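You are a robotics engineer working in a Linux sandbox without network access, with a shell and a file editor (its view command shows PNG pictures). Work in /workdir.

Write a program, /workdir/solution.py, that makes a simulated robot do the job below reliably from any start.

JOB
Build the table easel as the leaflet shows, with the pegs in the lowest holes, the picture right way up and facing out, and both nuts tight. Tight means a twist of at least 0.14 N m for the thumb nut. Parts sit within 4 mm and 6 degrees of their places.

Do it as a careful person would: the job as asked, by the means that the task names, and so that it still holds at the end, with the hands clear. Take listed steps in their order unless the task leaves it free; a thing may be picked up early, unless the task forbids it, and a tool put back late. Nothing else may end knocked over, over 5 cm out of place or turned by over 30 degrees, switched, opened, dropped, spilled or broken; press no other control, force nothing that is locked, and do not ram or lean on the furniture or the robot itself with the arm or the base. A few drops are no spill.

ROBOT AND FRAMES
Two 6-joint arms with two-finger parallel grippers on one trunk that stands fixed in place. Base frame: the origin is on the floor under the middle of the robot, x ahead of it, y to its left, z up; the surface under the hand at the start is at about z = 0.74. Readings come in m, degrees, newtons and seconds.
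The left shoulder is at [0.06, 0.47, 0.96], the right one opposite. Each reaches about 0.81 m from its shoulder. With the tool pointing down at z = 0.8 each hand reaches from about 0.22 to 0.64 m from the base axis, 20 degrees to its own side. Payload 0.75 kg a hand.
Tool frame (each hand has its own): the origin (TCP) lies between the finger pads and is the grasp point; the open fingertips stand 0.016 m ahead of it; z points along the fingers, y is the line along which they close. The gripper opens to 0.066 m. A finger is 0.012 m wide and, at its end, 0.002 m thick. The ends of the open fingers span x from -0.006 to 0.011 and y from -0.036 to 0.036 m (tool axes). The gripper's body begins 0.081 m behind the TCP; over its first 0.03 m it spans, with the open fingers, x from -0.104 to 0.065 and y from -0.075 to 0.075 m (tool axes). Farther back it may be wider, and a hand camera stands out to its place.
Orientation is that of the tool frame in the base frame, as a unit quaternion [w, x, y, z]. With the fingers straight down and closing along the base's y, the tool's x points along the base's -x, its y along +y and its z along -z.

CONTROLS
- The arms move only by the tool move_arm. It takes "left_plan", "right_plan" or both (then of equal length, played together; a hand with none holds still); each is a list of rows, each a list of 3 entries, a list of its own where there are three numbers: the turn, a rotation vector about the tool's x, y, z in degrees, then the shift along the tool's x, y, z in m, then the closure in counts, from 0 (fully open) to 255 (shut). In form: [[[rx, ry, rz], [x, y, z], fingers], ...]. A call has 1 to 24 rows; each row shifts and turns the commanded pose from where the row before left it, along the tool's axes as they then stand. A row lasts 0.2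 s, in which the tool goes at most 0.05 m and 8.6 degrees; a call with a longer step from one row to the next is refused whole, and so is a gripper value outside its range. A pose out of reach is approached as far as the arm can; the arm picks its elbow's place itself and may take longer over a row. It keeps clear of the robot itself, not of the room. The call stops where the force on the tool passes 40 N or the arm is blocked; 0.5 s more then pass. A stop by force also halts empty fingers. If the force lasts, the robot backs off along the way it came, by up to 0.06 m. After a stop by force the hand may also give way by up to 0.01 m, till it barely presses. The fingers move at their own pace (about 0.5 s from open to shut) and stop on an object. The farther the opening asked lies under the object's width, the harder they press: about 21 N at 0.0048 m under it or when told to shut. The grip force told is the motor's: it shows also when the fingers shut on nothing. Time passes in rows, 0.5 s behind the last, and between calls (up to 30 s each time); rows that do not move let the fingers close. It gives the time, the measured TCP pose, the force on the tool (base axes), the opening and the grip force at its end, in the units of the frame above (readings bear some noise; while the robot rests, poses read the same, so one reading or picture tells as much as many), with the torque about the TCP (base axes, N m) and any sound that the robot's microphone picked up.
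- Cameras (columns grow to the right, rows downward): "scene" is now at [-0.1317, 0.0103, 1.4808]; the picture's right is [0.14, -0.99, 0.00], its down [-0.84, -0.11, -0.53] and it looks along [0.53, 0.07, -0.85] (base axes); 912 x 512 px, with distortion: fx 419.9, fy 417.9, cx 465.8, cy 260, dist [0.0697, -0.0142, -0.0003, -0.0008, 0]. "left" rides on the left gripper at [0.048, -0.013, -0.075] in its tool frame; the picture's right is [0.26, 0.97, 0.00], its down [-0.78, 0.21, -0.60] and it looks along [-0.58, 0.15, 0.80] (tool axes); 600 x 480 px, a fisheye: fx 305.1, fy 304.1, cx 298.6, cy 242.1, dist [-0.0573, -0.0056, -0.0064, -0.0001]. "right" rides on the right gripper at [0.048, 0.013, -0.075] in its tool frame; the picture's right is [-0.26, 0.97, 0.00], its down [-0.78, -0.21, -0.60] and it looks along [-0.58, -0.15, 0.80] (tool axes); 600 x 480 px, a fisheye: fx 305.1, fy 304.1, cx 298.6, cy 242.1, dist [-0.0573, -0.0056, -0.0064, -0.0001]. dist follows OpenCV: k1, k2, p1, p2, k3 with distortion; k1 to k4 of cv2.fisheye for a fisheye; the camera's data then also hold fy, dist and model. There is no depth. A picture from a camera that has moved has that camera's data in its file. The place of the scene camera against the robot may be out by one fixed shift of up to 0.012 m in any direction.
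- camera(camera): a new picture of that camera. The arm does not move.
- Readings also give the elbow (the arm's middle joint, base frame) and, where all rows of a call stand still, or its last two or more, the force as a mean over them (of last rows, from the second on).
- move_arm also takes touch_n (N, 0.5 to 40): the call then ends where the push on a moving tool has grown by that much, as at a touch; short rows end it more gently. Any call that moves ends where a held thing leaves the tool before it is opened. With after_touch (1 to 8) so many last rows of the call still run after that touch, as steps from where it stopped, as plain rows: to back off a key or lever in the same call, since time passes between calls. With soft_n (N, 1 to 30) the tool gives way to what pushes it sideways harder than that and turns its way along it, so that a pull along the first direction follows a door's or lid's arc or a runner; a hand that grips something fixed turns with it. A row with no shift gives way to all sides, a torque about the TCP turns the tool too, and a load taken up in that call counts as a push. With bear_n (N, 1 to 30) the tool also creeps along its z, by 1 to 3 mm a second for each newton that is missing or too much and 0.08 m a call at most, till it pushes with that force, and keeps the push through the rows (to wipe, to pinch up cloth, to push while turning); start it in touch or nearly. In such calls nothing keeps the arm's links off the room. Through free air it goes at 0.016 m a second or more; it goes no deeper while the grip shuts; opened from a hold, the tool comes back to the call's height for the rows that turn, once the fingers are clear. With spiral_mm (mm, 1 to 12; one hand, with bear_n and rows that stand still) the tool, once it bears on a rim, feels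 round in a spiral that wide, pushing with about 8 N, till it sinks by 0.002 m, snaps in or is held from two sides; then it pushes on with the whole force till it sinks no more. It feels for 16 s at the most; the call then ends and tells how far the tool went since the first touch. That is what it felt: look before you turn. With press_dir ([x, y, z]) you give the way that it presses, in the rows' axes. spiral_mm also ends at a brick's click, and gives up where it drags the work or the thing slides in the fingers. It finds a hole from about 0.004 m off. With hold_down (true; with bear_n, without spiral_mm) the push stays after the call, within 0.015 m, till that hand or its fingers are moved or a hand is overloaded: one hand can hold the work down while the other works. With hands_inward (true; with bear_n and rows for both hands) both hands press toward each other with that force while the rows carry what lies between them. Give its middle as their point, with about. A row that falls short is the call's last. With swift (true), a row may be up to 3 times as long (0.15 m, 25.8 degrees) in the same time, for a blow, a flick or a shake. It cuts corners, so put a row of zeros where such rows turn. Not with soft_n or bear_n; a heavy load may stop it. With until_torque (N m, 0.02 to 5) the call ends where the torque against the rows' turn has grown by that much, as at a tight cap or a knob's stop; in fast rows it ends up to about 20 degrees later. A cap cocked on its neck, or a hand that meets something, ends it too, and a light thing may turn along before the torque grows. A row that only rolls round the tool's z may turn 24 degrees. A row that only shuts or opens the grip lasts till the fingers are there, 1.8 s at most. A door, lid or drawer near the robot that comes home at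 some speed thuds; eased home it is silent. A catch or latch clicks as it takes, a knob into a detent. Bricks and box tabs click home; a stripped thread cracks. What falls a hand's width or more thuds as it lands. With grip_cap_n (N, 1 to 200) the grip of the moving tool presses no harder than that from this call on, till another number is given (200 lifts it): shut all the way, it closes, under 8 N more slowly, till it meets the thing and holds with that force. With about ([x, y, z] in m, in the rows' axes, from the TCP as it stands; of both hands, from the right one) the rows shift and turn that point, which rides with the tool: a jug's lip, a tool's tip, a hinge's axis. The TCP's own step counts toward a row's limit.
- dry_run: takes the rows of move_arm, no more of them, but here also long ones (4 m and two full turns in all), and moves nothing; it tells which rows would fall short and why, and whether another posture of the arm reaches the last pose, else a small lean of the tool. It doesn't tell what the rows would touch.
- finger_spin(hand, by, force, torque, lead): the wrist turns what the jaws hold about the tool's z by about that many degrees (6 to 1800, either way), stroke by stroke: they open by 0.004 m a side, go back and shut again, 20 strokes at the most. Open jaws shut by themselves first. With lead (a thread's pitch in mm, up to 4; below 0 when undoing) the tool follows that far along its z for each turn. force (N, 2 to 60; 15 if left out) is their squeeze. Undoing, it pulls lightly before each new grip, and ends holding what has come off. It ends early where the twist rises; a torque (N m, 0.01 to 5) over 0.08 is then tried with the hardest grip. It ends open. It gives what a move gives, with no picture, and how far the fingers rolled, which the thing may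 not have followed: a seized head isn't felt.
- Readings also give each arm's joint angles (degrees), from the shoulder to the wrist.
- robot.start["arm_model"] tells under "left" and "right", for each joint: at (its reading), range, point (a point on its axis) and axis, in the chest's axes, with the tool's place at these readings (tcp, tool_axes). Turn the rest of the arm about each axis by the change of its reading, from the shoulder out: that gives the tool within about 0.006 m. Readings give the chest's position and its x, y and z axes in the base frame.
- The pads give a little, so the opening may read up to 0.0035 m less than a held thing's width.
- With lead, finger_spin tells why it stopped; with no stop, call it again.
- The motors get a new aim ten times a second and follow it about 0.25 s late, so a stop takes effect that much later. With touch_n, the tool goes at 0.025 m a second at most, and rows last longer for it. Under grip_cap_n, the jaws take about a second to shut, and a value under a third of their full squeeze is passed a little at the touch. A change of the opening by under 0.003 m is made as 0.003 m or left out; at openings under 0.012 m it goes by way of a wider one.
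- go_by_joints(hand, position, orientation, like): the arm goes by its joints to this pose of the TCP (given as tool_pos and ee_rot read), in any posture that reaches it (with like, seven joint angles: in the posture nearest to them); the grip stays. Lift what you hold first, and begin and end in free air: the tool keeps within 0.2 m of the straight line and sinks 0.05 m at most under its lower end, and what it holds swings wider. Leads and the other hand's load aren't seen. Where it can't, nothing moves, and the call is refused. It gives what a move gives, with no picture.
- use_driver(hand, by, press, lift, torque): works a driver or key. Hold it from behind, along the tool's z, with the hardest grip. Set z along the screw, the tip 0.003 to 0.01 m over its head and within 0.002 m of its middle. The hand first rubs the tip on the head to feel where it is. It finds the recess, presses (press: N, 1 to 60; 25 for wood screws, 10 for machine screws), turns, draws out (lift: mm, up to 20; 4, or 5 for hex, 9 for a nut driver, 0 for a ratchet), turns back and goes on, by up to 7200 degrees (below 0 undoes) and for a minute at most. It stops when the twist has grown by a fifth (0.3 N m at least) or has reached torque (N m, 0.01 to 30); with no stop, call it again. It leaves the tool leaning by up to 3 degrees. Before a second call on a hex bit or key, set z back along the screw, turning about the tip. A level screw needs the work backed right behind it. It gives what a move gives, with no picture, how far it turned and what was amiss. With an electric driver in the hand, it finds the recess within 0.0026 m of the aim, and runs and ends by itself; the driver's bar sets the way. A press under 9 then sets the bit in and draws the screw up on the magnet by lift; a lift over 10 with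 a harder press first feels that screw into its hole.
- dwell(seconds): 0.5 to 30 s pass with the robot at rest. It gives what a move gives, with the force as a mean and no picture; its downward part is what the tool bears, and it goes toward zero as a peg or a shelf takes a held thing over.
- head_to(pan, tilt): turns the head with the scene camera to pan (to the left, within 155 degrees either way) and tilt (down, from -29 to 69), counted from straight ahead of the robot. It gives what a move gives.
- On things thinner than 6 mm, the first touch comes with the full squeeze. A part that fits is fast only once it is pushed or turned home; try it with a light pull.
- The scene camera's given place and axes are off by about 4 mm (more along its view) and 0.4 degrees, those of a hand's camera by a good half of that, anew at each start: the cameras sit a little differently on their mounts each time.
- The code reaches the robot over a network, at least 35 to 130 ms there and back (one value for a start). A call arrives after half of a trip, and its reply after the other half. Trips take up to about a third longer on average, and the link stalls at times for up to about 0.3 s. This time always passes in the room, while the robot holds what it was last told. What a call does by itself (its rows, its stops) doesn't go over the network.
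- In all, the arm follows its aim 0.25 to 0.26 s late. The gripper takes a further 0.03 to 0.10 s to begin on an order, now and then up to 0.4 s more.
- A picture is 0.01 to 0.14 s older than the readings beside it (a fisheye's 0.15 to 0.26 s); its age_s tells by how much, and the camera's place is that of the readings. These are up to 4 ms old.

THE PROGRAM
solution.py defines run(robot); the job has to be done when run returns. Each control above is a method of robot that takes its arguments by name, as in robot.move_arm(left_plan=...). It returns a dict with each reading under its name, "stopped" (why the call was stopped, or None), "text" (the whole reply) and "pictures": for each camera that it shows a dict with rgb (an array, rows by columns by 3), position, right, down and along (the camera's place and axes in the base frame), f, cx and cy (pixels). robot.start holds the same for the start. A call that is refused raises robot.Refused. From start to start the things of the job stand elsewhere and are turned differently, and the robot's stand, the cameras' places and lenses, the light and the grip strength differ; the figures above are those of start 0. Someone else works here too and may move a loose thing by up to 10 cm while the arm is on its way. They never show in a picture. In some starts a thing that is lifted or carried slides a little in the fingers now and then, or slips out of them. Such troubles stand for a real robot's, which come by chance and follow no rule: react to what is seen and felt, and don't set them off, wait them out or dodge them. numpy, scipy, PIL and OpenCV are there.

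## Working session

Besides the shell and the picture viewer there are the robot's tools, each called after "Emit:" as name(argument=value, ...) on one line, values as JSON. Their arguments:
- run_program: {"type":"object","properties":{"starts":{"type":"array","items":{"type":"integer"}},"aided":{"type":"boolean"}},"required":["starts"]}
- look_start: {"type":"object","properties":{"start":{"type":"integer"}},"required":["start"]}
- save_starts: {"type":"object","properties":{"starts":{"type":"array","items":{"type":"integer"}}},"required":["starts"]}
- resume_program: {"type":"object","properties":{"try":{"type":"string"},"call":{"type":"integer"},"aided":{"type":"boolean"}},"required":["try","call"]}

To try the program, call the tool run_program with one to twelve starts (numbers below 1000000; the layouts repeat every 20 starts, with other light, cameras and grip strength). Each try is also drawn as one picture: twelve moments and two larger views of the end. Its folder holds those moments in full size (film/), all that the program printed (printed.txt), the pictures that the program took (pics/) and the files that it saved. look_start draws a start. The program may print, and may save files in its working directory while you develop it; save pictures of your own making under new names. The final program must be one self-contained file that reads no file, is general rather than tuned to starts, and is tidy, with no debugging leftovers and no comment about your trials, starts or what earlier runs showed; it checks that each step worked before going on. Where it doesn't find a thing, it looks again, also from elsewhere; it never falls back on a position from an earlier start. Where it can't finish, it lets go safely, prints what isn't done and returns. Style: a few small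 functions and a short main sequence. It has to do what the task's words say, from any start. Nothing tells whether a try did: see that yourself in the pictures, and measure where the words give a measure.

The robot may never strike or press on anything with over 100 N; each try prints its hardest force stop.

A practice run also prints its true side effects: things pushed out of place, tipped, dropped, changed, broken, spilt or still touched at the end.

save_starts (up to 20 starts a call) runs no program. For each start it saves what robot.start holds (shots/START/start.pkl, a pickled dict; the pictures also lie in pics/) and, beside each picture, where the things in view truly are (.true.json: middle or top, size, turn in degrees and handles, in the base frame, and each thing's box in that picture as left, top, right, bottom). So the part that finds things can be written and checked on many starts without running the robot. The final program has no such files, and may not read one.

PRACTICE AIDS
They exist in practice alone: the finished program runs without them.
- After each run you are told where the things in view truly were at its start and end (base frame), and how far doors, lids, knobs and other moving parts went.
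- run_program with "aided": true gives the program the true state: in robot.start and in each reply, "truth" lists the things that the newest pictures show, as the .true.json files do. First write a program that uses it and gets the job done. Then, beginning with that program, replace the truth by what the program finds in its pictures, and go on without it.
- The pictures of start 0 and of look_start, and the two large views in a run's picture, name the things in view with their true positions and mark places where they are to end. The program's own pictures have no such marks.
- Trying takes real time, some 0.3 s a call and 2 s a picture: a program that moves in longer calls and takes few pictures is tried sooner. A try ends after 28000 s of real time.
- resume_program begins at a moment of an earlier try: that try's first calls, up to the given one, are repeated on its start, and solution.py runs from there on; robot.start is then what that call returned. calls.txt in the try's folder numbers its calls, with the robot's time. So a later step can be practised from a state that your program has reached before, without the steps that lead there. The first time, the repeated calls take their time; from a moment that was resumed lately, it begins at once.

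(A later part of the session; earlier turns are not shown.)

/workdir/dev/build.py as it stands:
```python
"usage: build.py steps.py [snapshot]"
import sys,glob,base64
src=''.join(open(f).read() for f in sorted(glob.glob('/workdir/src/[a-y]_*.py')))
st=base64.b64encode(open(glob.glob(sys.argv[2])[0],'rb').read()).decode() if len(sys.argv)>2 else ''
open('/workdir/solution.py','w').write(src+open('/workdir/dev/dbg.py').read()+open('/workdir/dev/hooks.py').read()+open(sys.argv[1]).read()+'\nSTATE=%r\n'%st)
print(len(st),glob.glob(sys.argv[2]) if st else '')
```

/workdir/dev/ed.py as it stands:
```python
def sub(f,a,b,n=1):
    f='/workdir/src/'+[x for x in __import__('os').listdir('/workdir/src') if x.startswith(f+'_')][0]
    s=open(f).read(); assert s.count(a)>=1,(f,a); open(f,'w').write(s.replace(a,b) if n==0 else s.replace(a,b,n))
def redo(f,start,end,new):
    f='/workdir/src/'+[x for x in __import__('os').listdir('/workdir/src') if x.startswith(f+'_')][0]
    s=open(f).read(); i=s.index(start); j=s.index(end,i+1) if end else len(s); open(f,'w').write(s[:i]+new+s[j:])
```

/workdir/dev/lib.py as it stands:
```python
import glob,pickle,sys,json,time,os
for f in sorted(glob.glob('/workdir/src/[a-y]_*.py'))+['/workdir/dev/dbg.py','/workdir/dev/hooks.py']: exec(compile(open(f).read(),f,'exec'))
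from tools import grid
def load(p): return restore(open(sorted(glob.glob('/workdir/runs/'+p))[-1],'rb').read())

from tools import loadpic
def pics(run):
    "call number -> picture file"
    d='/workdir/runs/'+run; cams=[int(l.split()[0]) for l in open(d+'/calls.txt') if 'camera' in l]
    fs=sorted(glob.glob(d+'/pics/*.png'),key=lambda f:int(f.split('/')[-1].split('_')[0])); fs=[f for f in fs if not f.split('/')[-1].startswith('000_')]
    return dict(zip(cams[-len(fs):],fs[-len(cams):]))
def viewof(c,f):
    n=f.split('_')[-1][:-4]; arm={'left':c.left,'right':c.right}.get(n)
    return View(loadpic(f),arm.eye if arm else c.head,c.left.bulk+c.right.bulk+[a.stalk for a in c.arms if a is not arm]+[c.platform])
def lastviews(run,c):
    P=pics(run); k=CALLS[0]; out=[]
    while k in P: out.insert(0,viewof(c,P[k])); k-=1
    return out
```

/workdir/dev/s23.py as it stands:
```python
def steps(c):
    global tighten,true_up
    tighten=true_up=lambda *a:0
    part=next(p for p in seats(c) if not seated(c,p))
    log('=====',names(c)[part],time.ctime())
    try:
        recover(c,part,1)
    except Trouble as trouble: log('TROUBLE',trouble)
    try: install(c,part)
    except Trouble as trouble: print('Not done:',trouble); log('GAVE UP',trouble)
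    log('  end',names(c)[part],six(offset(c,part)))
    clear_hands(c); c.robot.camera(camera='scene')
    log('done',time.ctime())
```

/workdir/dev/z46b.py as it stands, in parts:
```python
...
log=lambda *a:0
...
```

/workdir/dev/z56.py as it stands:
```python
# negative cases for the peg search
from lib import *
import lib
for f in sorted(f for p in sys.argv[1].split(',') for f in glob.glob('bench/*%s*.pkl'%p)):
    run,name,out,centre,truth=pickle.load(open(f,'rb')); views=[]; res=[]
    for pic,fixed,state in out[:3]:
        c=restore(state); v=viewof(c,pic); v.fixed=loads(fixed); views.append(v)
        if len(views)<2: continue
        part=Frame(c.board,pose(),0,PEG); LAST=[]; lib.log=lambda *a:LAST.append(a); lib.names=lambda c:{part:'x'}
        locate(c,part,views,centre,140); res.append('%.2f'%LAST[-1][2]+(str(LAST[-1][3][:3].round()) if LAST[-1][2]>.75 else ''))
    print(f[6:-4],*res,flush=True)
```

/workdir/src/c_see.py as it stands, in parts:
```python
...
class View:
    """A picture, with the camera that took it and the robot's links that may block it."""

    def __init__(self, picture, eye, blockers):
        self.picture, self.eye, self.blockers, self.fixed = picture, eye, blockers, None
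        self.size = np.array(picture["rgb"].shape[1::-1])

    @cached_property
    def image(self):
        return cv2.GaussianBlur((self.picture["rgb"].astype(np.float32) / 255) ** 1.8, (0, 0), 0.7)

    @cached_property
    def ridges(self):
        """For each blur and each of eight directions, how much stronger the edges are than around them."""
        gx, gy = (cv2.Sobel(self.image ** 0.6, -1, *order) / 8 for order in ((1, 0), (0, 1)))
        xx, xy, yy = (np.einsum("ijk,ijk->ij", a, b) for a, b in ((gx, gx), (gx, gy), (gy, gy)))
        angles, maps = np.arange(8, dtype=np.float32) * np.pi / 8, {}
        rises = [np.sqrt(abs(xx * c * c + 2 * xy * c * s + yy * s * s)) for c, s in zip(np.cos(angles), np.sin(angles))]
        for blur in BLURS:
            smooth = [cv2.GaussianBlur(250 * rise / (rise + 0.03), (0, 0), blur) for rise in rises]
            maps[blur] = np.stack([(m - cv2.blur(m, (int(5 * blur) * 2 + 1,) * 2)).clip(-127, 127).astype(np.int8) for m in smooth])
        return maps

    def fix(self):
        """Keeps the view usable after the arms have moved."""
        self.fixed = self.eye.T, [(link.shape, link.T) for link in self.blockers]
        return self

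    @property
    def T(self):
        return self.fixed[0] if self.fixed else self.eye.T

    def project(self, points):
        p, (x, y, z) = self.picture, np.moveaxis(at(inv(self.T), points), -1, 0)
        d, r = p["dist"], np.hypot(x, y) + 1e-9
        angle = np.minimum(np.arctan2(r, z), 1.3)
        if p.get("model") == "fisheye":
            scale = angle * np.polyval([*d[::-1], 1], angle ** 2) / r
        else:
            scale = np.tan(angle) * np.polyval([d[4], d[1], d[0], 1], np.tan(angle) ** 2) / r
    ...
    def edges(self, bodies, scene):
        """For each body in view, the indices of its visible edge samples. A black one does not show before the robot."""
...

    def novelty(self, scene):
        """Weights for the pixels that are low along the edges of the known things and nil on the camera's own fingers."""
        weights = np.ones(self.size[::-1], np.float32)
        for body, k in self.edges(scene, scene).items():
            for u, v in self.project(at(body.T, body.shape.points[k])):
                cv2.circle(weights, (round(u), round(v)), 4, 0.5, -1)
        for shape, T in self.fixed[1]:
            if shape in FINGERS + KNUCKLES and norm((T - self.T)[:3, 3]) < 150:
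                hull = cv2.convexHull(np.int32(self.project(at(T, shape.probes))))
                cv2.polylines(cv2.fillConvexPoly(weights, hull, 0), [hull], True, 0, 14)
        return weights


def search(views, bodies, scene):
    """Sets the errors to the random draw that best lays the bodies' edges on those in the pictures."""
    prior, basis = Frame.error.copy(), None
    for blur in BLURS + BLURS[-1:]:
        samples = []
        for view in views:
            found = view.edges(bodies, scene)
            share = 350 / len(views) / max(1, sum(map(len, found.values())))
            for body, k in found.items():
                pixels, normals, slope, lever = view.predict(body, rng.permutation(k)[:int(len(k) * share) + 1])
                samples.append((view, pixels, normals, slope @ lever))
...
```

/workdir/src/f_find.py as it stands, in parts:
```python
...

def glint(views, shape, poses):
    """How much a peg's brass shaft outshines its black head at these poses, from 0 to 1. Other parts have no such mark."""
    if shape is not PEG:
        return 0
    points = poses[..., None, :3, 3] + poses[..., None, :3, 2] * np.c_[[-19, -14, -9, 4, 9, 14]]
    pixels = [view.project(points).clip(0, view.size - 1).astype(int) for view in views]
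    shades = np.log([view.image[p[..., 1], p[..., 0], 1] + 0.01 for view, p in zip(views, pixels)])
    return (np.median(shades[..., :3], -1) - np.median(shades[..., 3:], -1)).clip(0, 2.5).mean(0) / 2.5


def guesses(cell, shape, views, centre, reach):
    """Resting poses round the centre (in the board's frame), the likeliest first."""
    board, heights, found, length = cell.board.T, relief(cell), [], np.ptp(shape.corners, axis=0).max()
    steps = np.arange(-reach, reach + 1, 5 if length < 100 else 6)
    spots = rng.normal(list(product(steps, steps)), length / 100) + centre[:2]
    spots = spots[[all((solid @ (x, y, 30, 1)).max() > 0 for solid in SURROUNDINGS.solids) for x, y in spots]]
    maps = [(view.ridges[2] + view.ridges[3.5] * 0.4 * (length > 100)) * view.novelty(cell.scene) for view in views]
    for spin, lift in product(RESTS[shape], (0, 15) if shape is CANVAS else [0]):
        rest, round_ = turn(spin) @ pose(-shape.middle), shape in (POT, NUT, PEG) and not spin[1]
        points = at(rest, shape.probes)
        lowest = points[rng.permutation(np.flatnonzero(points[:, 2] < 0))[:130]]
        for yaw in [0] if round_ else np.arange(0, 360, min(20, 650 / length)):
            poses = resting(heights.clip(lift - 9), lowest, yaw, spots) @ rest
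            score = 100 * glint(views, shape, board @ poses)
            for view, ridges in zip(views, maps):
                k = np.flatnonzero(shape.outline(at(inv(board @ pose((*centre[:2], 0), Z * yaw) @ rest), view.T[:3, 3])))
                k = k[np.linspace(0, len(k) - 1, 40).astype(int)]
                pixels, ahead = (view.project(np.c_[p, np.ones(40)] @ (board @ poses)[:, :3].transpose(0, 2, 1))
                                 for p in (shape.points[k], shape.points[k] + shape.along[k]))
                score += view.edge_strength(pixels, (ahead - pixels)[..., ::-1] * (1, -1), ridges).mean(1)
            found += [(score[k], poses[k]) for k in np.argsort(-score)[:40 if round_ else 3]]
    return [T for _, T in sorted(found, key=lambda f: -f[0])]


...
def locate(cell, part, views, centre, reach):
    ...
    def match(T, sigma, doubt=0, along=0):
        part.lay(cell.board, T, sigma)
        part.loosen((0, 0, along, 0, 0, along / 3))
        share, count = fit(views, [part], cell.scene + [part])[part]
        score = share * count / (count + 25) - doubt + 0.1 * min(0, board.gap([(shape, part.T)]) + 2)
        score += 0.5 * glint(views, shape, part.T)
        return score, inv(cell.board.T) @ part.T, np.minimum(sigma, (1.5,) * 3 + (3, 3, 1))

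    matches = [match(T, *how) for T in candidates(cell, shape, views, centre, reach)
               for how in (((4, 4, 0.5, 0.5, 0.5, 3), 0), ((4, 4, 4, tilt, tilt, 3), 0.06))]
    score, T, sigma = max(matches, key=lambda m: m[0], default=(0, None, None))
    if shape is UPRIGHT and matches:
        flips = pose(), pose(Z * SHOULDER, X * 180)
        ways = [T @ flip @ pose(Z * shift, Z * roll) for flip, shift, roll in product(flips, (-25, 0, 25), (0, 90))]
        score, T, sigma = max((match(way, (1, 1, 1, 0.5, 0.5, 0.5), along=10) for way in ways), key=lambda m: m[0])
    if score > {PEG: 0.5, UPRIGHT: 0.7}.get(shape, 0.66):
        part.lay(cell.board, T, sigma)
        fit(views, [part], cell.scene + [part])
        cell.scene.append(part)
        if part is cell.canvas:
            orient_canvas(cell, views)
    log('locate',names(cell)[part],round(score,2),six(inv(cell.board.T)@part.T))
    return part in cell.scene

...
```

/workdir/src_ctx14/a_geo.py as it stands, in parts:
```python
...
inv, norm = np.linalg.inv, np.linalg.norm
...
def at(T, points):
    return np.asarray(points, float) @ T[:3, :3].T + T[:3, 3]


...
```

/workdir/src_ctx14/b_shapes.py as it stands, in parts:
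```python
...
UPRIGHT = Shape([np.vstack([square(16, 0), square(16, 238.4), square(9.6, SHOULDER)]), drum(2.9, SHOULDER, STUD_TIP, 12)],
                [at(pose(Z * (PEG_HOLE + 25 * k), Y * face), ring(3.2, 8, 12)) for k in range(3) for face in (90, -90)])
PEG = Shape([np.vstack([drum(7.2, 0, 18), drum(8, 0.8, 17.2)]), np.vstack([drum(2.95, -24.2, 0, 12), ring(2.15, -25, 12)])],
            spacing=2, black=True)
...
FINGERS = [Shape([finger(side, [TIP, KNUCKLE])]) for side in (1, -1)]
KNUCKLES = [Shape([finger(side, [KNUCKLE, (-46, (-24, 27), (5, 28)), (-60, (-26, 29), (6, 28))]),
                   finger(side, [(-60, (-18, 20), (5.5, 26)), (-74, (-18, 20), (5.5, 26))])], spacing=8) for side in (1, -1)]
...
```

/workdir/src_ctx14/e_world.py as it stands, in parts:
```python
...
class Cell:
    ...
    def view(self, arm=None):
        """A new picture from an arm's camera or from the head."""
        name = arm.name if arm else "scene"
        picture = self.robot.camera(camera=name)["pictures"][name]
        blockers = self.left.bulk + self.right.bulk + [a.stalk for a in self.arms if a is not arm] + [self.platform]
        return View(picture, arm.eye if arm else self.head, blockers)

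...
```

```bash
cd /workdir/dev; export OMP_NUM_THREADS=1; python - <<'E'
from ed import *
redo('c','    def novelty','\n\ndef search','''    @cached_property
    def unblocked(self):
        """Ones, but for the pixels of the camera's own fingers."""
        weights = np.ones(self.size[::-1], np.float32)
        for shape, T in self.fixed[1]:
            if shape in FINGERS + KNUCKLES and norm((T - self.T)[:3, 3]) < 150:
                hull = cv2.convexHull(np.int32(self.project(at(T, shape.probes))))
                cv2.polylines(cv2.fillConvexPoly(weights, hull, 0), [hull], True, 0, 14)
        return weights

    @cached_property
    def ink(self):
        """Which pixels are dark and, unlike shadows on wood, colourless."""
        shades = np.log(self.image + 0.004)
        red, green, blue = np.moveaxis(shades - np.median(shades[140:-140, 200:-200], (0, 1)), 2, 0)
        return (abs(green + 2) < 1.4) * (abs(blue - red - 0.8) < 0.5) * self.unblocked

    def novelty(self, scene):
        """Weights for the pixels that are low along the edges of the known things."""
        weights = np.ones(self.size[::-1], np.float32)
        for body, k in self.edges(scene, scene).items():
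            for u, v in self.project(at(body.T, body.shape.points[k])):
                cv2.circle(weights, (round(u), round(v)), 4, 0.5, -1)
        return weights * self.unblocked
''')
redo('f','def glint(','def guesses(','''def blackness(views, shape, poses):
    """How much of a peg's head looks black at these poses while its shaft does not. Other parts have no such mark."""
    if not shape.black:
        return 0
    points = poses[..., None, :3, 3] + poses[..., None, :3, 2] * np.c_[[4, 9, 14, -9, -14, -19]]
    pixels = [view.project(points).clip(0, view.size - 1).astype(int) for view in views]
    return np.mean([view.ink[p[..., 1], p[..., 0]] for view, p in zip(views, pixels)], 0) @ np.repeat((1, -1), 3) / 3


''')
sub('f','100 * glint(','60 * blackness(')
sub('f','0.5 * glint(','0.3 * blackness(')
sub('f',"{PEG: 0.5, UPRIGHT: 0.7}.get(shape, 0.66)","(0.7 if shape is UPRIGHT else 0.66)")
E
sed -i "s/LAST\[-1\]\[2\]>.75/LAST[-1][2]>.6/" z56.py; (python z46b.py peg > o1.txt 2>&1; python z56.py 03_,031,032,040_50,039_41,039_42 >> o1.txt 2>&1 ) &  python z56.py 039_45,039_47,039_50_[lcu],039_52_[lcu],039_52_pot,039_43,039_44 > o2.txt 2>&1; wait; cat o1.txt o2.txt
```

```text
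039_50_peg1_1299 6s FOUND 1.05 [-4.  5. -0.]
039_52_peg0_423 7s FOUND 0.95 [2. 3. 2.] | FOUND 0.91 [2. 3. 2.]
040_43_peg0_453 7s FOUND 0.74 [ 1. -1.  1.] | FOUND 0.73 [ 1. -3.  2.] | FOUND 0.74 [-23.  -3.   8.] | - 0.63  | - 0.60 
040_43_peg0_490 7s FOUND 0.66 [-25.  -6.   4.] | FOUND 0.75 [ 1. -1.  2.] | - 0.66  | - 0.66  | - 0.61 
031_22_up1_262 0.65[ 32. 289.  48.]
031_25_nut0_863 0.72[-206.   90.   -1.]
031_34_clamp_611 0.55
032_26_nut1_1276 0.38
039_41_pot_94 0.63[ 78. 331.   4.]
039_41_up0_180 0.39
039_42_up0_146 0.51
039_42_up1_268 0.61[ 23. 286.  33.] 0.48
040_50_clamp_734 0.72[ 197. -207.   -2.] 0.64[ 204. -215.   -7.]
040_50_clamp_770 0.47 0.55
039_43_up0_178 0.46 0.49
039_44_up0_138 0.30 0.51
039_45_pot_125 0.47
039_45_up1_306 0.57 0.58
039_47_up1_303 0.52 0.59
039_50_canvas_1564 0.55 0.51
039_50_ledge_1425 0.47
039_50_up0_136 0.44
039_52_canvas_914 0.58
039_52_canvas_986 0.51
039_52_ledge_759 0.59
039_52_pot_102 0.64[102. 250.   9.]
039_52_up0_197 0.47
039_52_up1_320 0.45
```

```bash
cd /workdir/dev; python - <<'E'
from ed import *
sub('f',"(0.7 if shape is UPRIGHT else 0.66)","(0.7 if shape in (UPRIGHT, PEG) else 0.66)")
E
python build.py s23.py /workdir/runs/040_start43/snap_453_trouble.pkl
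```

```text
426632 ['/workdir/runs/040_start43/snap_453_trouble.pkl']
```

Emit:
resume_program(try="040_start43", call=453)

```text
start 43: the program ran to its end; ended at 1172 s after 167 calls; force stops 0; side effects: none; picture: runs/046_start43/film.png
truly, at the start (base frame, m): easel upright middle [0.428, 0.115, 0.769], turned -90.0 degrees; ledge peg middle [0.478, 0.293, 0.777], turned -90.0 degrees; easel upright middle [0.428, 0.165, 0.769], turned -90.0 degrees; ledge peg middle [0.478, 0.237, 0.777], turned -90.0 degrees; canvas ledge middle [0.312, -0.313, 0.761], turned 93.0 degrees; flower canvas middle [0.564, -0.315, 0.812], turned -90.0 degrees; canvas clamp bar middle [0.427, -0.315, 0.762], turned -90.0 degrees; easel head rail middle [0.499, -0.315, 0.764], turned -90.0 degrees; blue dipper pot middle [0.435, 0.367, 0.768], turned -60.0 degrees; thumb nut middle [0.311, 0.259, 0.756], turned 78.0 degrees; thumb nut middle [0.358, 0.36, 0.751], turned 43.0 degrees; easel base middle [0.469, -0.05, 0.776], turned -90.0 degrees; easel work board middle [0.439, -0.05, 0.764], turned -90.0 degrees
truly, at the end (base frame, m): easel upright middle [0.488, -0.084, 0.897], turned 92.0 degrees; ledge peg middle [0.479, 0.292, 0.776], turned -86.0 degrees; easel upright middle [0.484, 0.036, 0.897], turned 92.0 degrees; ledge peg middle [0.472, -0.084, 0.83], turned 113.0 degrees; canvas ledge middle [0.313, -0.313, 0.761], turned 93.0 degrees; flower canvas middle [0.564, -0.315, 0.812], turned -90.0 degrees; canvas clamp bar middle [0.428, -0.315, 0.762], turned -90.0 degrees; easel head rail middle [0.499, -0.315, 0.764], turned -90.0 degrees; blue dipper pot middle [0.373, -0.028, 0.779], turned -85.0 degrees; thumb nut middle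 [0.312, 0.259, 0.756], turned 78.0 degrees; thumb nut middle [0.358, 0.36, 0.751], turned 43.0 degrees; painted red t-shirt middle [0.427, -0.666, 0.772], its own corners (two of the hem, then the upper outer ends) [[0.348, -0.67, 0.741], [0.42, -0.662, 0.741], [0.476, -0.764, 0.741], [0.372, -0.589, 0.741]], the middle of its top edge [0.511, -0.688, 0.745], 21% lying open
[453 0s] ===== peg0
[620 1172s] done Tue Dec 29 04:44:34 2026
```

```bash
cd /workdir/dev; grep "plan\|TROUBLE\|locate\|end" ../runs/046_start43/log.txt | cut -c1-200; rm -rf ../src_ctx15; cp -r ../src ../src_ctx15; python build.py s22.py; df -h /workdir | tail -1
```

```text
[469 856s] locate peg0 0.68 [-66.43 166.67  15.14  80.11  84.04 -54.53]
[474 872s] locate peg0 0.69 [-64.33 150.4   20.28  50.9   63.22 -58.05]
[478 884s] locate peg0 0.62 [-67.59 144.24  24.3   -8.33  90.42 -19.98]
[483 900s] locate peg0 0.67 [ -52.74  151.      7.76  100.76   62.11 -101.15]
[487 910s] locate peg0 0.56 [  39.6    93.12   57.2    49.83   76.31 -104.17]
[487 910s] TROUBLE it is not to be found
[502 939s] locate peg0 0.61 [-65.68 159.91   7.5   58.66  60.51 -51.56]
[507 957s] locate peg0 0.65 [-84.55  47.46  41.63 -65.53 102.97  33.88]
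[513 979s] locate peg0 0.66 [-52.84 155.89  24.03  84.46  36.4  -58.71]
[517 992s] locate peg0 0.71 [-71.03 146.27  12.76  -4.72 107.74   4.01]
[517 992s] plan peg0 115.4 [('left', array([ -0.,  -1., -12.]), array([-0. , -0.3,  0.9]), -38), ('right', array([ 2., -2.,  8.]), array([ 0.4, -0.4, -0.8]), 0)]
[611 1153s]   end peg0 [-0.44 -0.26  0.77 -0.38 -2.29 -1.4 ]
0 
/dev/vda        252G   15G   67G  18% /
```

Emit:
run_program(starts=[46,48,49,51,53,55,56,58], aided=true)

```text
start 46: the program ran to its end; ended at 2753 s after 1650 calls; force stops 0; side effects: easel clamp was dropped, not set down; easel ledge was dropped, not set down; easel nut0 was dropped, not set down; picture: runs/047_start46/film.png
truly, at the start (base frame, m): easel upright middle [0.478, 0.115, 0.769], turned -90.0 degrees; ledge peg middle [0.528, 0.293, 0.777], turned -90.0 degrees; easel upright middle [0.478, 0.165, 0.769], turned -90.0 degrees; ledge peg middle [0.528, 0.237, 0.777], turned -90.0 degrees; canvas ledge middle [0.393, -0.315, 0.761], turned -90.0 degrees; flower canvas middle [0.614, -0.315, 0.812], turned -90.0 degrees; canvas clamp bar middle [0.477, -0.315, 0.762], turned -90.0 degrees; easel head rail middle [0.549, -0.315, 0.764], turned -90.0 degrees; blue dipper pot middle [0.373, 0.24, 0.772], turned 79.0 degrees; thumb nut middle [0.433, 0.239, 0.756], turned -18.0 degrees; thumb nut middle [0.346, 0.342, 0.756], turned -175.0 degrees; easel base middle [0.519, -0.05, 0.776], turned -90.0 degrees; easel work board middle [0.489, -0.05, 0.764], turned -90.0 degrees
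truly, at the end (base frame, m): easel upright middle [0.532, -0.087, 0.897], turned -89.0 degrees; ledge peg middle [0.515, 0.033, 0.83], turned -88.0 degrees; easel upright middle [0.531, 0.033, 0.897], turned 91.0 degrees; canvas ledge middle [0.513, -0.027, 0.85], turned -89.0 degrees; flower canvas middle [0.516, -0.03, 0.918], turned -89.0 degrees; canvas clamp bar middle [0.536, -0.026, 0.983], turned -89.0 degrees; easel head rail middle [0.55, -0.025, 1.016], turned 91.0 degrees; blue dipper pot middle [0.42, -0.029, 0.779], turned 23.0 degrees; thumb nut middle [0.551, 0.034, 1.036], turned -81.0 degrees; thumb nut middle [0.553, -0.086, 1.036], turned 156.0 degrees; painted red t-shirt middle [0.477, -0.666, 0.772], its own corners (two of the hem, then the upper outer ends) [[0.398, -0.67, 0.741], [0.47, -0.662, 0.741], [0.526, -0.764, 0.741], [0.422, -0.589, 0.741]], the middle of its top edge [0.561, -0.688, 0.745], 21% lying open
[105 251s] ===== pot
[162 327s] ===== up0
[262 474s] ===== up1
[323 558s] ===== peg0
Trouble with a peg: it has turned in the fingers.
[537 852s] ===== peg1
[595 933s] ===== ledge
[615 986s] ===== drop ledge
[616 988s] !! None
Trouble with the ledge: it slipped.
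[731 1180s] ===== canvas
[753 1221s] ===== drop canvas
[754 1222s] !! None
Trouble with the canvas: it slipped.
Trouble with the canvas: the fingers missed it.
Trouble with the canvas: the fingers missed it.
Trouble with the canvas: the fingers missed it.
Trouble with the canvas: it is not where it was.
Trouble with the canvas: no grasp serves.
Trouble with the canvas: the fingers missed it.
Trouble with the canvas: the fingers missed it.
[1077 1771s] ===== clamp
[1098 1808s] ===== drop clamp
Trouble with the clamp bar: it slipped.
[1216 2028s] ===== rail
[1241 2071s] ===== drop rail
Trouble with the head rail: it slipped.
[1343 2252s] ===== nut0
[1363 2291s] ===== drop nut0
Trouble with a thumb nut: it slipped.
[1450 2428s] ===== nut1
[1473 2467s] ===== drop nut1
Trouble with a thumb nut: it slipped.
Trouble with a thumb nut: it is not where it was.
Not done: a peg is not in its place.
Not done: the canvas is not in its place.
Not done: a thumb nut is not in its place.
Not done: a thumb nut is not in its place.
[1650 2753s] done Tue Dec 29 05:51:11 2026

start 48: the program ran to its end; ended at 1595 s after 964 calls; force stops 0; side effects: none; picture: runs/047_start48/film.png
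truly, at the start (base frame, m): easel upright middle [0.328, 0.165, 0.769], turned -90.0 degrees; ledge peg middle [0.378, 0.343, 0.777], turned -90.0 degrees; easel upright middle [0.328, 0.215, 0.769], turned -90.0 degrees; ledge peg middle [0.378, 0.287, 0.777], turned -90.0 degrees; canvas ledge middle [0.243, -0.265, 0.761], turned -90.0 degrees; flower canvas middle [0.464, -0.265, 0.812], turned -90.0 degrees; canvas clamp bar middle [0.327, -0.265, 0.762], turned -90.0 degrees; easel head rail middle [0.399, -0.265, 0.764], turned -90.0 degrees; blue dipper pot middle [0.471, 0.411, 0.769], turned -144.0 degrees; thumb nut middle [0.323, 0.276, 0.756], turned -116.0 degrees; thumb nut middle [0.273, 0.384, 0.756], turned -69.0 degrees; easel base middle [0.369, 0.0, 0.776], turned -90.0 degrees; easel work board middle [0.339, 0.0, 0.764], turned -90.0 degrees; blue tray middle [0.599, -0.185, 0.752], turned -90.0 degrees; easel leaflet middle [0.651, 0.213, 0.873], turned -96.0 degrees
truly, at the end (base frame, m): easel upright middle [0.403, -0.06, 0.897], turned 90.0 degrees; easel upright middle [0.402, 0.06, 0.897], turned 90.0 degrees; canvas ledge middle [0.385, 0.0, 0.85], turned -90.0 degrees; flower canvas middle [0.387, 0.0, 0.918], turned -90.0 degrees; canvas clamp bar middle [0.406, 0.0, 0.983], turned -90.0 degrees; easel head rail middle [0.42, -0.001, 1.016], turned -89.0 degrees; blue dipper pot middle [0.291, 0.0, 0.779], turned 143.0 degrees; thumb nut middle [0.423, -0.06, 1.036], turned 81.0 degrees; thumb nut middle [0.422, 0.06, 1.036], turned -68.0 degrees; painted red t-shirt middle [0.327, -0.616, 0.772], its own corners (two of the hem, then the upper outer ends) [[0.248, -0.62, 0.741], [0.32, -0.612, 0.741], [0.376, -0.714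, 0.741], [0.272, -0.539, 0.741]], the middle of its top edge [0.411, -0.638, 0.745], 21% lying open
[68 181s] ===== pot
[117 248s] ===== up0
[180 340s] ===== up1
[203 376s] ===== drop up1
[204 377s] !! None
Trouble with an upright: it slipped.
[277 496s] ===== peg0
[300 544s] ===== drop peg0
Trouble with a peg: it slipped.
[382 663s] ===== peg1
[441 757s] ===== ledge
[461 798s] ===== drop ledge
Trouble with the ledge: it slipped.
[576 985s] ===== canvas
[639 1075s] ===== clamp
[693 1155s] ===== rail
[750 1240s] ===== nut0
[775 1280s] ===== drop nut0
Trouble with a thumb nut: it slipped.
[838 1380s] ===== nut1
[856 1412s] ===== drop nut1
Trouble with a thumb nut: it slipped.
Not done: a thumb nut is not in its place.
Not done: a thumb nut is not in its place.
[964 1595s] done Tue Dec 29 05:24:34 2026

start 49: the program ran to its end; ended at 2558 s after 1437 calls; force stops 0; side effects: none; picture: runs/047_start49/film.png
truly, at the start (base frame, m): easel upright middle [0.478, 0.115, 0.769], turned -90.0 degrees; ledge peg middle [0.528, 0.293, 0.777], turned -90.0 degrees; easel upright middle [0.478, 0.165, 0.769], turned -90.0 degrees; ledge peg middle [0.528, 0.237, 0.777], turned -90.0 degrees; canvas ledge middle [0.393, -0.315, 0.761], turned -90.0 degrees; flower canvas middle [0.614, -0.315, 0.812], turned -90.0 degrees; canvas clamp bar middle [0.477, -0.315, 0.762], turned -90.0 degrees; easel head rail middle [0.549, -0.315, 0.764], turned -90.0 degrees; blue dipper pot middle [0.541, 0.363, 0.769], turned 85.0 degrees; thumb nut middle [0.349, 0.252, 0.756], turned -56.0 degrees; thumb nut middle [0.438, 0.275, 0.756], turned -124.0 degrees; easel base middle [0.519, -0.05, 0.776], turned -90.0 degrees; easel work board middle [0.489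, -0.05, 0.764], turned -90.0 degrees
truly, at the end (base frame, m): easel upright middle [0.535, -0.085, 0.897], turned -88.0 degrees; ledge peg middle [0.515, 0.034, 0.83], turned -87.0 degrees; easel upright middle [0.531, 0.035, 0.897], turned 92.0 degrees; canvas ledge middle [0.515, -0.026, 0.85], turned -88.0 degrees; flower canvas middle [0.517, -0.025, 0.918], turned -87.0 degrees; canvas clamp bar middle [0.537, -0.026, 0.983], turned -87.0 degrees; easel head rail middle [0.552, -0.025, 1.016], turned -87.0 degrees; blue dipper pot middle [0.422, -0.028, 0.779], turned 164.0 degrees; thumb nut middle [0.551, 0.035, 1.036], turned -141.0 degrees; thumb nut middle [0.557, -0.085, 1.035], turned 160.0 degrees; painted red t-shirt middle [0.477, -0.666, 0.772], its own corners (two of the hem, then the upper outer ends) [[0.398, -0.67, 0.741], [0.47, -0.662, 0.741], [0.526, -0.764, 0.741], [0.422, -0.589, 0.741]], the middle of its top edge [0.561, -0.688, 0.745], 21% lying open
[101 249s] ===== pot
[123 286s] ===== drop pot
[124 287s] !! None
Trouble with the pot: it slipped.
[228 442s] ===== up0
[249 479s] ===== drop up0
Trouble with an upright: it slipped.
[358 672s] ===== up1
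[380 707s] ===== drop up1
[381 708s] !! None
Trouble with an upright: it slipped.
[477 846s] ===== peg0
[499 898s] ===== drop peg0
Trouble with a peg: it slipped.
[597 1026s] ===== peg1
[668 1134s] ===== ledge
[688 1188s] ===== drop ledge
Trouble with the ledge: it slipped.
[797 1369s] ===== canvas
[822 1419s] ===== drop canvas
[823 1420s] !! None
Trouble with the canvas: it slipped.
[957 1748s] ===== clamp
[1016 1837s] ===== rail
[1040 1877s] ===== drop rail
Trouble with the head rail: it slipped.
Trouble with the head rail: the fingers do not get at it.
[1078 1950s] !! None
[1195 2138s] ===== nut0
[1215 2179s] ===== drop nut0
[1216 2180s] !! None
Trouble with a thumb nut: it slipped.
[1311 2337s] ===== nut1
[1330 2374s] ===== drop nut1
[1331 2374s] !! None
Trouble with a thumb nut: it slipped.
Not done: a thumb nut is not in its place.
Not done: a thumb nut is not in its place.
[1437 2558s] done Tue Dec 29 05:48:32 2026

start 51: the program ran to its end; ended at 4034 s after 1707 calls; force stops 0; side effects: none; picture: runs/047_start51/film.png
truly, at the start (base frame, m): easel upright middle [0.478, 0.115, 0.769], turned -90.0 degrees; ledge peg middle [0.528, 0.293, 0.777], turned -90.0 degrees; easel upright middle [0.478, 0.165, 0.769], turned -90.0 degrees; ledge peg middle [0.528, 0.237, 0.777], turned -90.0 degrees; canvas ledge middle [0.385, -0.331, 0.761], turned -104.0 degrees; flower canvas middle [0.614, -0.315, 0.812], turned -90.0 degrees; canvas clamp bar middle [0.477, -0.315, 0.762], turned -90.0 degrees; easel head rail middle [0.549, -0.315, 0.764], turned -90.0 degrees; blue dipper pot middle [0.596, 0.296, 0.772], turned 81.0 degrees; thumb nut middle [0.373, 0.219, 0.756], turned -52.0 degrees; thumb nut middle [0.481, 0.258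, 0.756], turned -157.0 degrees; easel base middle [0.519, -0.05, 0.776], turned -90.0 degrees; easel work board middle [0.489, -0.05, 0.764], turned -90.0 degrees
truly, at the end (base frame, m): easel upright middle [0.542, -0.085, 0.898], turned 92.0 degrees; ledge peg middle [0.523, 0.035, 0.83], turned -90.0 degrees; easel upright middle [0.538, 0.035, 0.898], turned -88.0 degrees; canvas ledge middle [0.523, -0.025, 0.85], turned -88.0 degrees; flower canvas middle [0.524, -0.025, 0.918], turned -88.0 degrees; canvas clamp bar middle [0.37, 0.034, 0.773], turned 88.0 degrees; easel head rail middle [0.549, -0.315, 0.764], turned -90.0 degrees; blue dipper pot middle [0.431, -0.027, 0.779], turned 12.0 degrees; thumb nut middle [0.375, 0.164, 0.756], turned -51.0 degrees; thumb nut middle [0.481, 0.258, 0.756], turned -157.0 degrees; painted red t-shirt middle [0.477, -0.666, 0.772], its own corners (two of the hem, then the upper outer ends) [[0.398, -0.67, 0.741], [0.47, -0.662, 0.741], [0.526, -0.764, 0.741], [0.422, -0.589, 0.741]], the middle of its top edge [0.561, -0.688, 0.745], 21% lying open
[91 216s] ===== pot
[145 291s] ===== up0
[170 328s] ===== drop up0
[171 329s] !! None
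Trouble with an upright: it slipped.
Trouble with an upright: the right arm does not reach.
[297 534s] ===== up1
[320 566s] ===== drop up1
Trouble with an upright: it slipped.
[400 694s] ===== peg0
[419 724s] ===== drop peg0
Trouble with a peg: it slipped.
Trouble with a peg: it has turned in the fingers.
Trouble with a peg: it binds.
[787 1241s] ===== peg1
[806 1282s] ===== drop peg1
[807 1283s] !! None
Trouble with a peg: it slipped.
[891 1411s] ===== ledge
[996 1582s] ===== canvas
[1021 1626s] ===== drop canvas
[1022 1628s] !! None
Trouble with the canvas: it slipped.
[1145 1837s] ===== clamp
[1167 1882s] ===== drop clamp
[1168 1882s] !! None
Trouble with the clamp bar: it slipped.
Trouble with the clamp bar: it binds.
Trouble with the clamp bar: it is not to be found.
Trouble with the clamp bar: it is not to be found.
Trouble with the clamp bar: it is not to be found.
Trouble with the clamp bar: it is not to be found.
Trouble with the clamp bar: it is not to be found.
Trouble with the clamp bar: it is not to be found.
Trouble with the clamp bar: it is not to be found.
Trouble with the clamp bar: it is not to be found.
Trouble with the clamp bar: it is not to be found.
Trouble with the clamp bar: it is not to be found.
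Not done: the clamp bar could not be put in
Not done: the clamp bar is not in its place.
Not done: the head rail is not in its place.
Not done: a thumb nut is not in its place.
Not done: a thumb nut is not in its place.
[1707 4034s] done Tue Dec 29 06:25:11 2026

start 53: the program ran to its end; ended at 3601 s after 1101 calls; force stops 0; side effects: none; picture: runs/047_start53/film.png
truly, at the start (base frame, m): easel upright middle [0.478, 0.115, 0.769], turned -90.0 degrees; ledge peg middle [0.528, 0.293, 0.777], turned -90.0 degrees; easel upright middle [0.478, 0.165, 0.769], turned -90.0 degrees; ledge peg middle [0.528, 0.237, 0.777], turned -90.0 degrees; canvas ledge middle [0.393, -0.315, 0.761], turned -90.0 degrees; flower canvas middle [0.614, -0.315, 0.812], turned -90.0 degrees; canvas clamp bar middle [0.477, -0.315, 0.762], turned -90.0 degrees; easel head rail middle [0.539, -0.293, 0.764], turned -88.0 degrees; blue dipper pot middle [0.603, 0.327, 0.772], turned -50.0 degrees; thumb nut middle [0.42, 0.218, 0.756], turned 83.0 degrees; thumb nut middle [0.385, 0.362, 0.749], turned 35.0 degrees; easel base middle [0.519, -0.05, 0.776], turned -90.0 degrees; easel work board middle [0.489, -0.05, 0.764], turned -90.0 degrees
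truly, at the end (base frame, m): easel upright middle [0.53, -0.084, 0.897], turned -89.0 degrees; ledge peg middle [0.512, 0.035, 0.83], turned -88.0 degrees; easel upright middle [0.527, 0.036, 0.898], turned 91.0 degrees; canvas ledge middle [0.511, -0.025, 0.85], turned -89.0 degrees; flower canvas middle [0.688, 0.005, 0.806], turned 4.0 degrees; canvas clamp bar middle [0.474, -0.316, 0.762], turned -84.0 degrees; easel head rail middle [0.539, -0.293, 0.764], turned -88.0 degrees; blue dipper pot middle [0.418, -0.026, 0.779], turned -83.0 degrees; thumb nut middle [0.42, 0.218, 0.756], turned 82.0 degrees; thumb nut middle [0.385, 0.362, 0.749], turned 34.0 degrees; painted red t-shirt middle [0.477, -0.666, 0.772], its own corners (two of the hem, then the upper outer ends) [[0.398, -0.67, 0.741], [0.47, -0.662, 0.741], [0.526, -0.764, 0.741], [0.422, -0.589, 0.741]], the middle of its top edge [0.561, -0.688, 0.745], 21% lying open
[102 257s] ===== pot
[126 294s] ===== drop pot
Trouble with the pot: it slipped.
[197 399s] ===== up0
[295 534s] ===== up1
[315 568s] ===== drop up1
[316 568s] !! None
Trouble with an upright: it slipped.
[400 698s] ===== peg0
[475 802s] ===== peg1
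[536 897s] ===== ledge
[556 956s] ===== drop ledge
Trouble with the ledge: it slipped.
[678 1180s] ===== canvas
[700 1219s] ===== drop canvas
[701 1221s] !! None
Trouble with the canvas: it slipped.
Trouble with the canvas: it is not to be found.
Trouble with the canvas: it is not to be found.
Trouble with the canvas: it is not to be found.
Trouble with the canvas: it is not to be found.
Trouble with the canvas: it is not to be found.
Trouble with the canvas: it is not to be found.
Trouble with the canvas: it is not to be found.
Trouble with the canvas: it is not to be found.
Trouble with the canvas: it is not to be found.
Trouble with the canvas: it is not to be found.
Trouble with the canvas: it is not to be found.
Not done: the canvas could not be put in
Not done: the canvas is not in its place.
Not done: the clamp bar is not in its place.
Not done: the head rail is not in its place.
Not done: a thumb nut is not in its place.
Not done: a thumb nut is not in its place.
[1101 3601s] done Tue Dec 29 06:18:19 2026

start 55: the program ran to its end; ended at 1635 s after 866 calls; force stops 0; side effects: none; picture: runs/047_start55/film.png
truly, at the start (base frame, m): easel upright middle [0.428, 0.115, 0.769], turned -90.0 degrees; ledge peg middle [0.478, 0.293, 0.777], turned -90.0 degrees; easel upright middle [0.428, 0.165, 0.769], turned -90.0 degrees; ledge peg middle [0.478, 0.237, 0.777], turned -90.0 degrees; canvas ledge middle [0.323, -0.368, 0.761], turned 84.0 degrees; flower canvas middle [0.564, -0.315, 0.812], turned -90.0 degrees; canvas clamp bar middle [0.427, -0.315, 0.762], turned -90.0 degrees; easel head rail middle [0.499, -0.315, 0.764], turned -90.0 degrees; blue dipper pot middle [0.503, 0.364, 0.769], turned -30.0 degrees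; thumb nut middle [0.436, 0.232, 0.756], turned 89.0 degrees; thumb nut middle [0.373, 0.364, 0.753], turned 175.0 degrees; easel base middle [0.469, -0.05, 0.776], turned -90.0 degrees; easel work board middle [0.439, -0.05, 0.764], turned -90.0 degrees
truly, at the end (base frame, m): easel upright middle [0.48, -0.084, 0.897], turned -89.0 degrees; ledge peg middle [0.462, 0.036, 0.83], turned 92.0 degrees; easel upright middle [0.478, 0.036, 0.898], turned 91.0 degrees; canvas ledge middle [0.461, -0.024, 0.85], turned -89.0 degrees; flower canvas middle [0.786, -0.37, 0.747], turned -82.0 degrees; canvas clamp bar middle [0.427, -0.315, 0.762], turned -90.0 degrees; easel head rail middle [0.499, -0.315, 0.764], turned -90.0 degrees; blue dipper pot middle [0.369, -0.027, 0.779], turned -44.0 degrees; thumb nut middle [0.436, 0.232, 0.756], turned 89.0 degrees; thumb nut middle [0.373, 0.364, 0.753], turned 175.0 degrees; painted red t-shirt middle [0.427, -0.666, 0.772], its own corners (two of the hem, then the upper outer ends) [[0.348, -0.67, 0.741], [0.42, -0.662, 0.741], [0.476, -0.764, 0.741], [0.372, -0.589, 0.741]], the middle of its top edge [0.511, -0.688, 0.745], 21% lying open
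[98 249s] ===== pot
[155 337s] ===== up0
[179 383s] ===== drop up0
Trouble with an upright: it slipped.
[261 521s] ===== up1
[281 554s] ===== drop up1
Trouble with an upright: it slipped.
[355 683s] ===== peg0
[421 776s] ===== peg1
[440 811s] ===== drop peg1
Trouble with a peg: it slipped.
[533 963s] ===== ledge
[607 1084s] ===== canvas
Trouble with the canvas: it is not where it was.
[665 1202s] !! stopped in row 9 (right hand): the held thing left the tool; the commanded pose is now the measured one
Trouble with the canvas: the right arm fell short: stopped in row 9 (right hand): the held thing left the tool; the commanded pose is now the measured one.
[705 1286s] ===== drop canvas
[706 1287s] !! None
Trouble with the canvas: it slipped.
[741 1365s] !! stopped in row 3 (right hand): the held thing left the tool; the commanded pose is now the measured one
Trouble with the canvas: the right arm fell short: stopped in row 3 (right hand): the held thing left the tool; the commanded pose is now the measured one.
Trouble with the canvas: no grasp serves.
Trouble with the canvas: no grasp serves.
Trouble with the canvas: no grasp serves.
Trouble with the canvas: no grasp serves.
Trouble with the canvas: no grasp serves.
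Trouble with the canvas: no grasp serves.
Trouble with the canvas: no grasp serves.
Trouble with the canvas: no grasp serves.
Not done: the canvas could not be put in
Not done: the canvas is not in its place.
Not done: the clamp bar is not in its place.
Not done: the head rail is not in its place.
Not done: a thumb nut is not in its place.
Not done: a thumb nut is not in its place.
[866 1634s] done Tue Dec 29 05:22:31 2026

start 56: the program ran to its end; ended at 755 s after 349 calls; force stops 0; side effects: none; picture: runs/047_start56/film.png
truly, at the start (base frame, m): easel upright middle [0.478, 0.115, 0.769], turned -90.0 degrees; ledge peg middle [0.528, 0.293, 0.777], turned -90.0 degrees; easel upright middle [0.478, 0.165, 0.769], turned -90.0 degrees; ledge peg middle [0.528, 0.237, 0.777], turned -90.0 degrees; canvas ledge middle [0.393, -0.315, 0.761], turned -90.0 degrees; flower canvas middle [0.614, -0.315, 0.812], turned -90.0 degrees; canvas clamp bar middle [0.477, -0.315, 0.762], turned -90.0 degrees; easel head rail middle [0.549, -0.315, 0.764], turned -90.0 degrees; blue dipper pot middle [0.553, 0.344, 0.772], turned 102.0 degrees; thumb nut middle [0.364, 0.234, 0.756], turned 100.0 degrees; thumb nut middle [0.491, 0.336, 0.756], turned 146.0 degrees; easel base middle [0.519, -0.05, 0.776], turned -90.0 degrees; easel work board middle [0.489, -0.05, 0.764], turned -90.0 degrees
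truly, at the end (base frame, m): easel upright middle [0.478, 0.115, 0.769], turned -90.0 degrees; ledge peg middle [0.528, 0.293, 0.777], turned -90.0 degrees; easel upright middle [0.478, 0.165, 0.769], turned -90.0 degrees; ledge peg middle [0.528, 0.237, 0.777], turned -90.0 degrees; canvas ledge middle [0.393, -0.315, 0.761], turned -90.0 degrees; flower canvas middle [0.614, -0.315, 0.812], turned -90.0 degrees; canvas clamp bar middle [0.477, -0.315, 0.762], turned -90.0 degrees; easel head rail middle [0.549, -0.315, 0.764], turned -90.0 degrees; blue dipper pot middle [0.673, 0.283, 0.763], turned -135.0 degrees; thumb nut middle [0.364, 0.234, 0.756], turned 100.0 degrees; thumb nut middle [0.491, 0.336, 0.756], turned 146.0 degrees; painted red t-shirt middle [0.477, -0.666, 0.772], its own corners (two of the hem, then the upper outer ends) [[0.398, -0.67, 0.741], [0.47, -0.662, 0.741], [0.526, -0.764, 0.741], [0.422, -0.589, 0.741]], the middle of its top edge [0.561, -0.688, 0.745], 21% lying open
[93 234s] ===== pot
[116 272s] ===== drop pot
[117 274s] !! None
Trouble with the pot: it slipped.
Trouble with the pot: no grasp serves.
Trouble with the pot: no grasp serves.
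Trouble with the pot: no grasp serves.
Trouble with the pot: no grasp serves.
Trouble with the pot: no grasp serves.
Trouble with the pot: no grasp serves.
Trouble with the pot: no grasp serves.
Trouble with the pot: no grasp serves.
Trouble with the pot: no grasp serves.
Trouble with the pot: no grasp serves.
Trouble with the pot: no grasp serves.
Not done: the pot could not be put in
Not done: the pot is not in its place.
Not done: an upright is not in its place.
Not done: an upright is not in its place.
Not done: a peg is not in its place.
Not done: a peg is not in its place.
Not done: the ledge is not in its place.
Not done: the canvas is not in its place.
Not done: the clamp bar is not in its place.
Not done: the head rail is not in its place.
Not done: a thumb nut is not in its place.
Not done: a thumb nut is not in its place.
[349 755s] done Tue Dec 29 05:00:23 2026

start 58: the program ran to its end; ended at 2934 s after 1829 calls; force stops 0; side effects: none; picture: runs/047_start58/film.png
truly, at the start (base frame, m): easel upright middle [0.478, 0.115, 0.769], turned -90.0 degrees; ledge peg middle [0.528, 0.293, 0.777], turned -90.0 degrees; easel upright middle [0.478, 0.165, 0.769], turned -90.0 degrees; ledge peg middle [0.528, 0.237, 0.777], turned -90.0 degrees; canvas ledge middle [0.393, -0.315, 0.761], turned -90.0 degrees; flower canvas middle [0.614, -0.315, 0.812], turned -90.0 degrees; canvas clamp bar middle [0.477, -0.315, 0.762], turned -90.0 degrees; easel head rail middle [0.576, -0.32, 0.755], turned 92.0 degrees; blue dipper pot middle [0.485, 0.346, 0.772], turned -131.0 degrees; thumb nut middle [0.362, 0.202, 0.756], turned 83.0 degrees; thumb nut middle [0.373, 0.252, 0.756], turned 60.0 degrees; easel base middle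 [0.519, -0.05, 0.776], turned -90.0 degrees; easel work board middle [0.489, -0.05, 0.764], turned -90.0 degrees
truly, at the end (base frame, m): easel upright middle [0.547, -0.085, 0.897], turned 4.0 degrees; ledge peg middle [0.528, 0.293, 0.776], turned -86.0 degrees; easel upright middle [0.539, 0.034, 0.897], turned 94.0 degrees; ledge peg middle [0.441, 0.255, 0.757], turned 25.0 degrees; canvas ledge middle [0.394, -0.315, 0.761], turned -90.0 degrees; flower canvas middle [0.614, -0.315, 0.812], turned -90.0 degrees; canvas clamp bar middle [0.478, -0.315, 0.762], turned -90.0 degrees; easel head rail middle [0.576, -0.32, 0.755], turned 92.0 degrees; blue dipper pot middle [0.431, -0.032, 0.779], turned 155.0 degrees; thumb nut middle [0.362, 0.202, 0.756], turned 83.0 degrees; thumb nut middle [0.373, 0.252, 0.756], turned 60.0 degrees; painted red t-shirt middle [0.477, -0.666, 0.772], its own corners (two of the hem, then the upper outer ends) [[0.398, -0.67, 0.741], [0.47, -0.662, 0.741], [0.526, -0.764, 0.741], [0.422, -0.589, 0.741]], the middle of its top edge [0.561, -0.688, 0.745], 21% lying open
[96 247s] ===== pot
[120 286s] ===== drop pot
Trouble with the pot: it slipped.
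[187 390s] ===== up0
[209 432s] ===== drop up0
Trouble with an upright: it slipped.
[322 618s] ===== up1
[392 714s] ===== peg0
[411 748s] ===== drop peg0
Trouble with a peg: it slipped.
Trouble with a peg: it has turned in the fingers.
Trouble with a peg: it has turned in the fingers.
Trouble with a peg: it has turned in the fingers.
Trouble with a peg: it has turned in the fingers.
Trouble with a peg: it has turned in the fingers.
Trouble with a peg: it has turned in the fingers.
Trouble with a peg: it has turned in the fingers.
Trouble with a peg: it has turned in the fingers.
Trouble with a peg: it has turned in the fingers.
Trouble with a peg: it has turned in the fingers.
Trouble with a peg: it has turned in the fingers.
Not done: a peg could not be put in
Not done: a peg is not in its place.
Not done: a peg is not in its place.
Not done: the ledge is not in its place.
Not done: the canvas is not in its place.
Not done: the clamp bar is not in its place.
Not done: the head rail is not in its place.
Not done: a thumb nut is not in its place.
Not done: a thumb nut is not in its place.
[1829 2933s] done Tue Dec 29 05:56:51 2026
```

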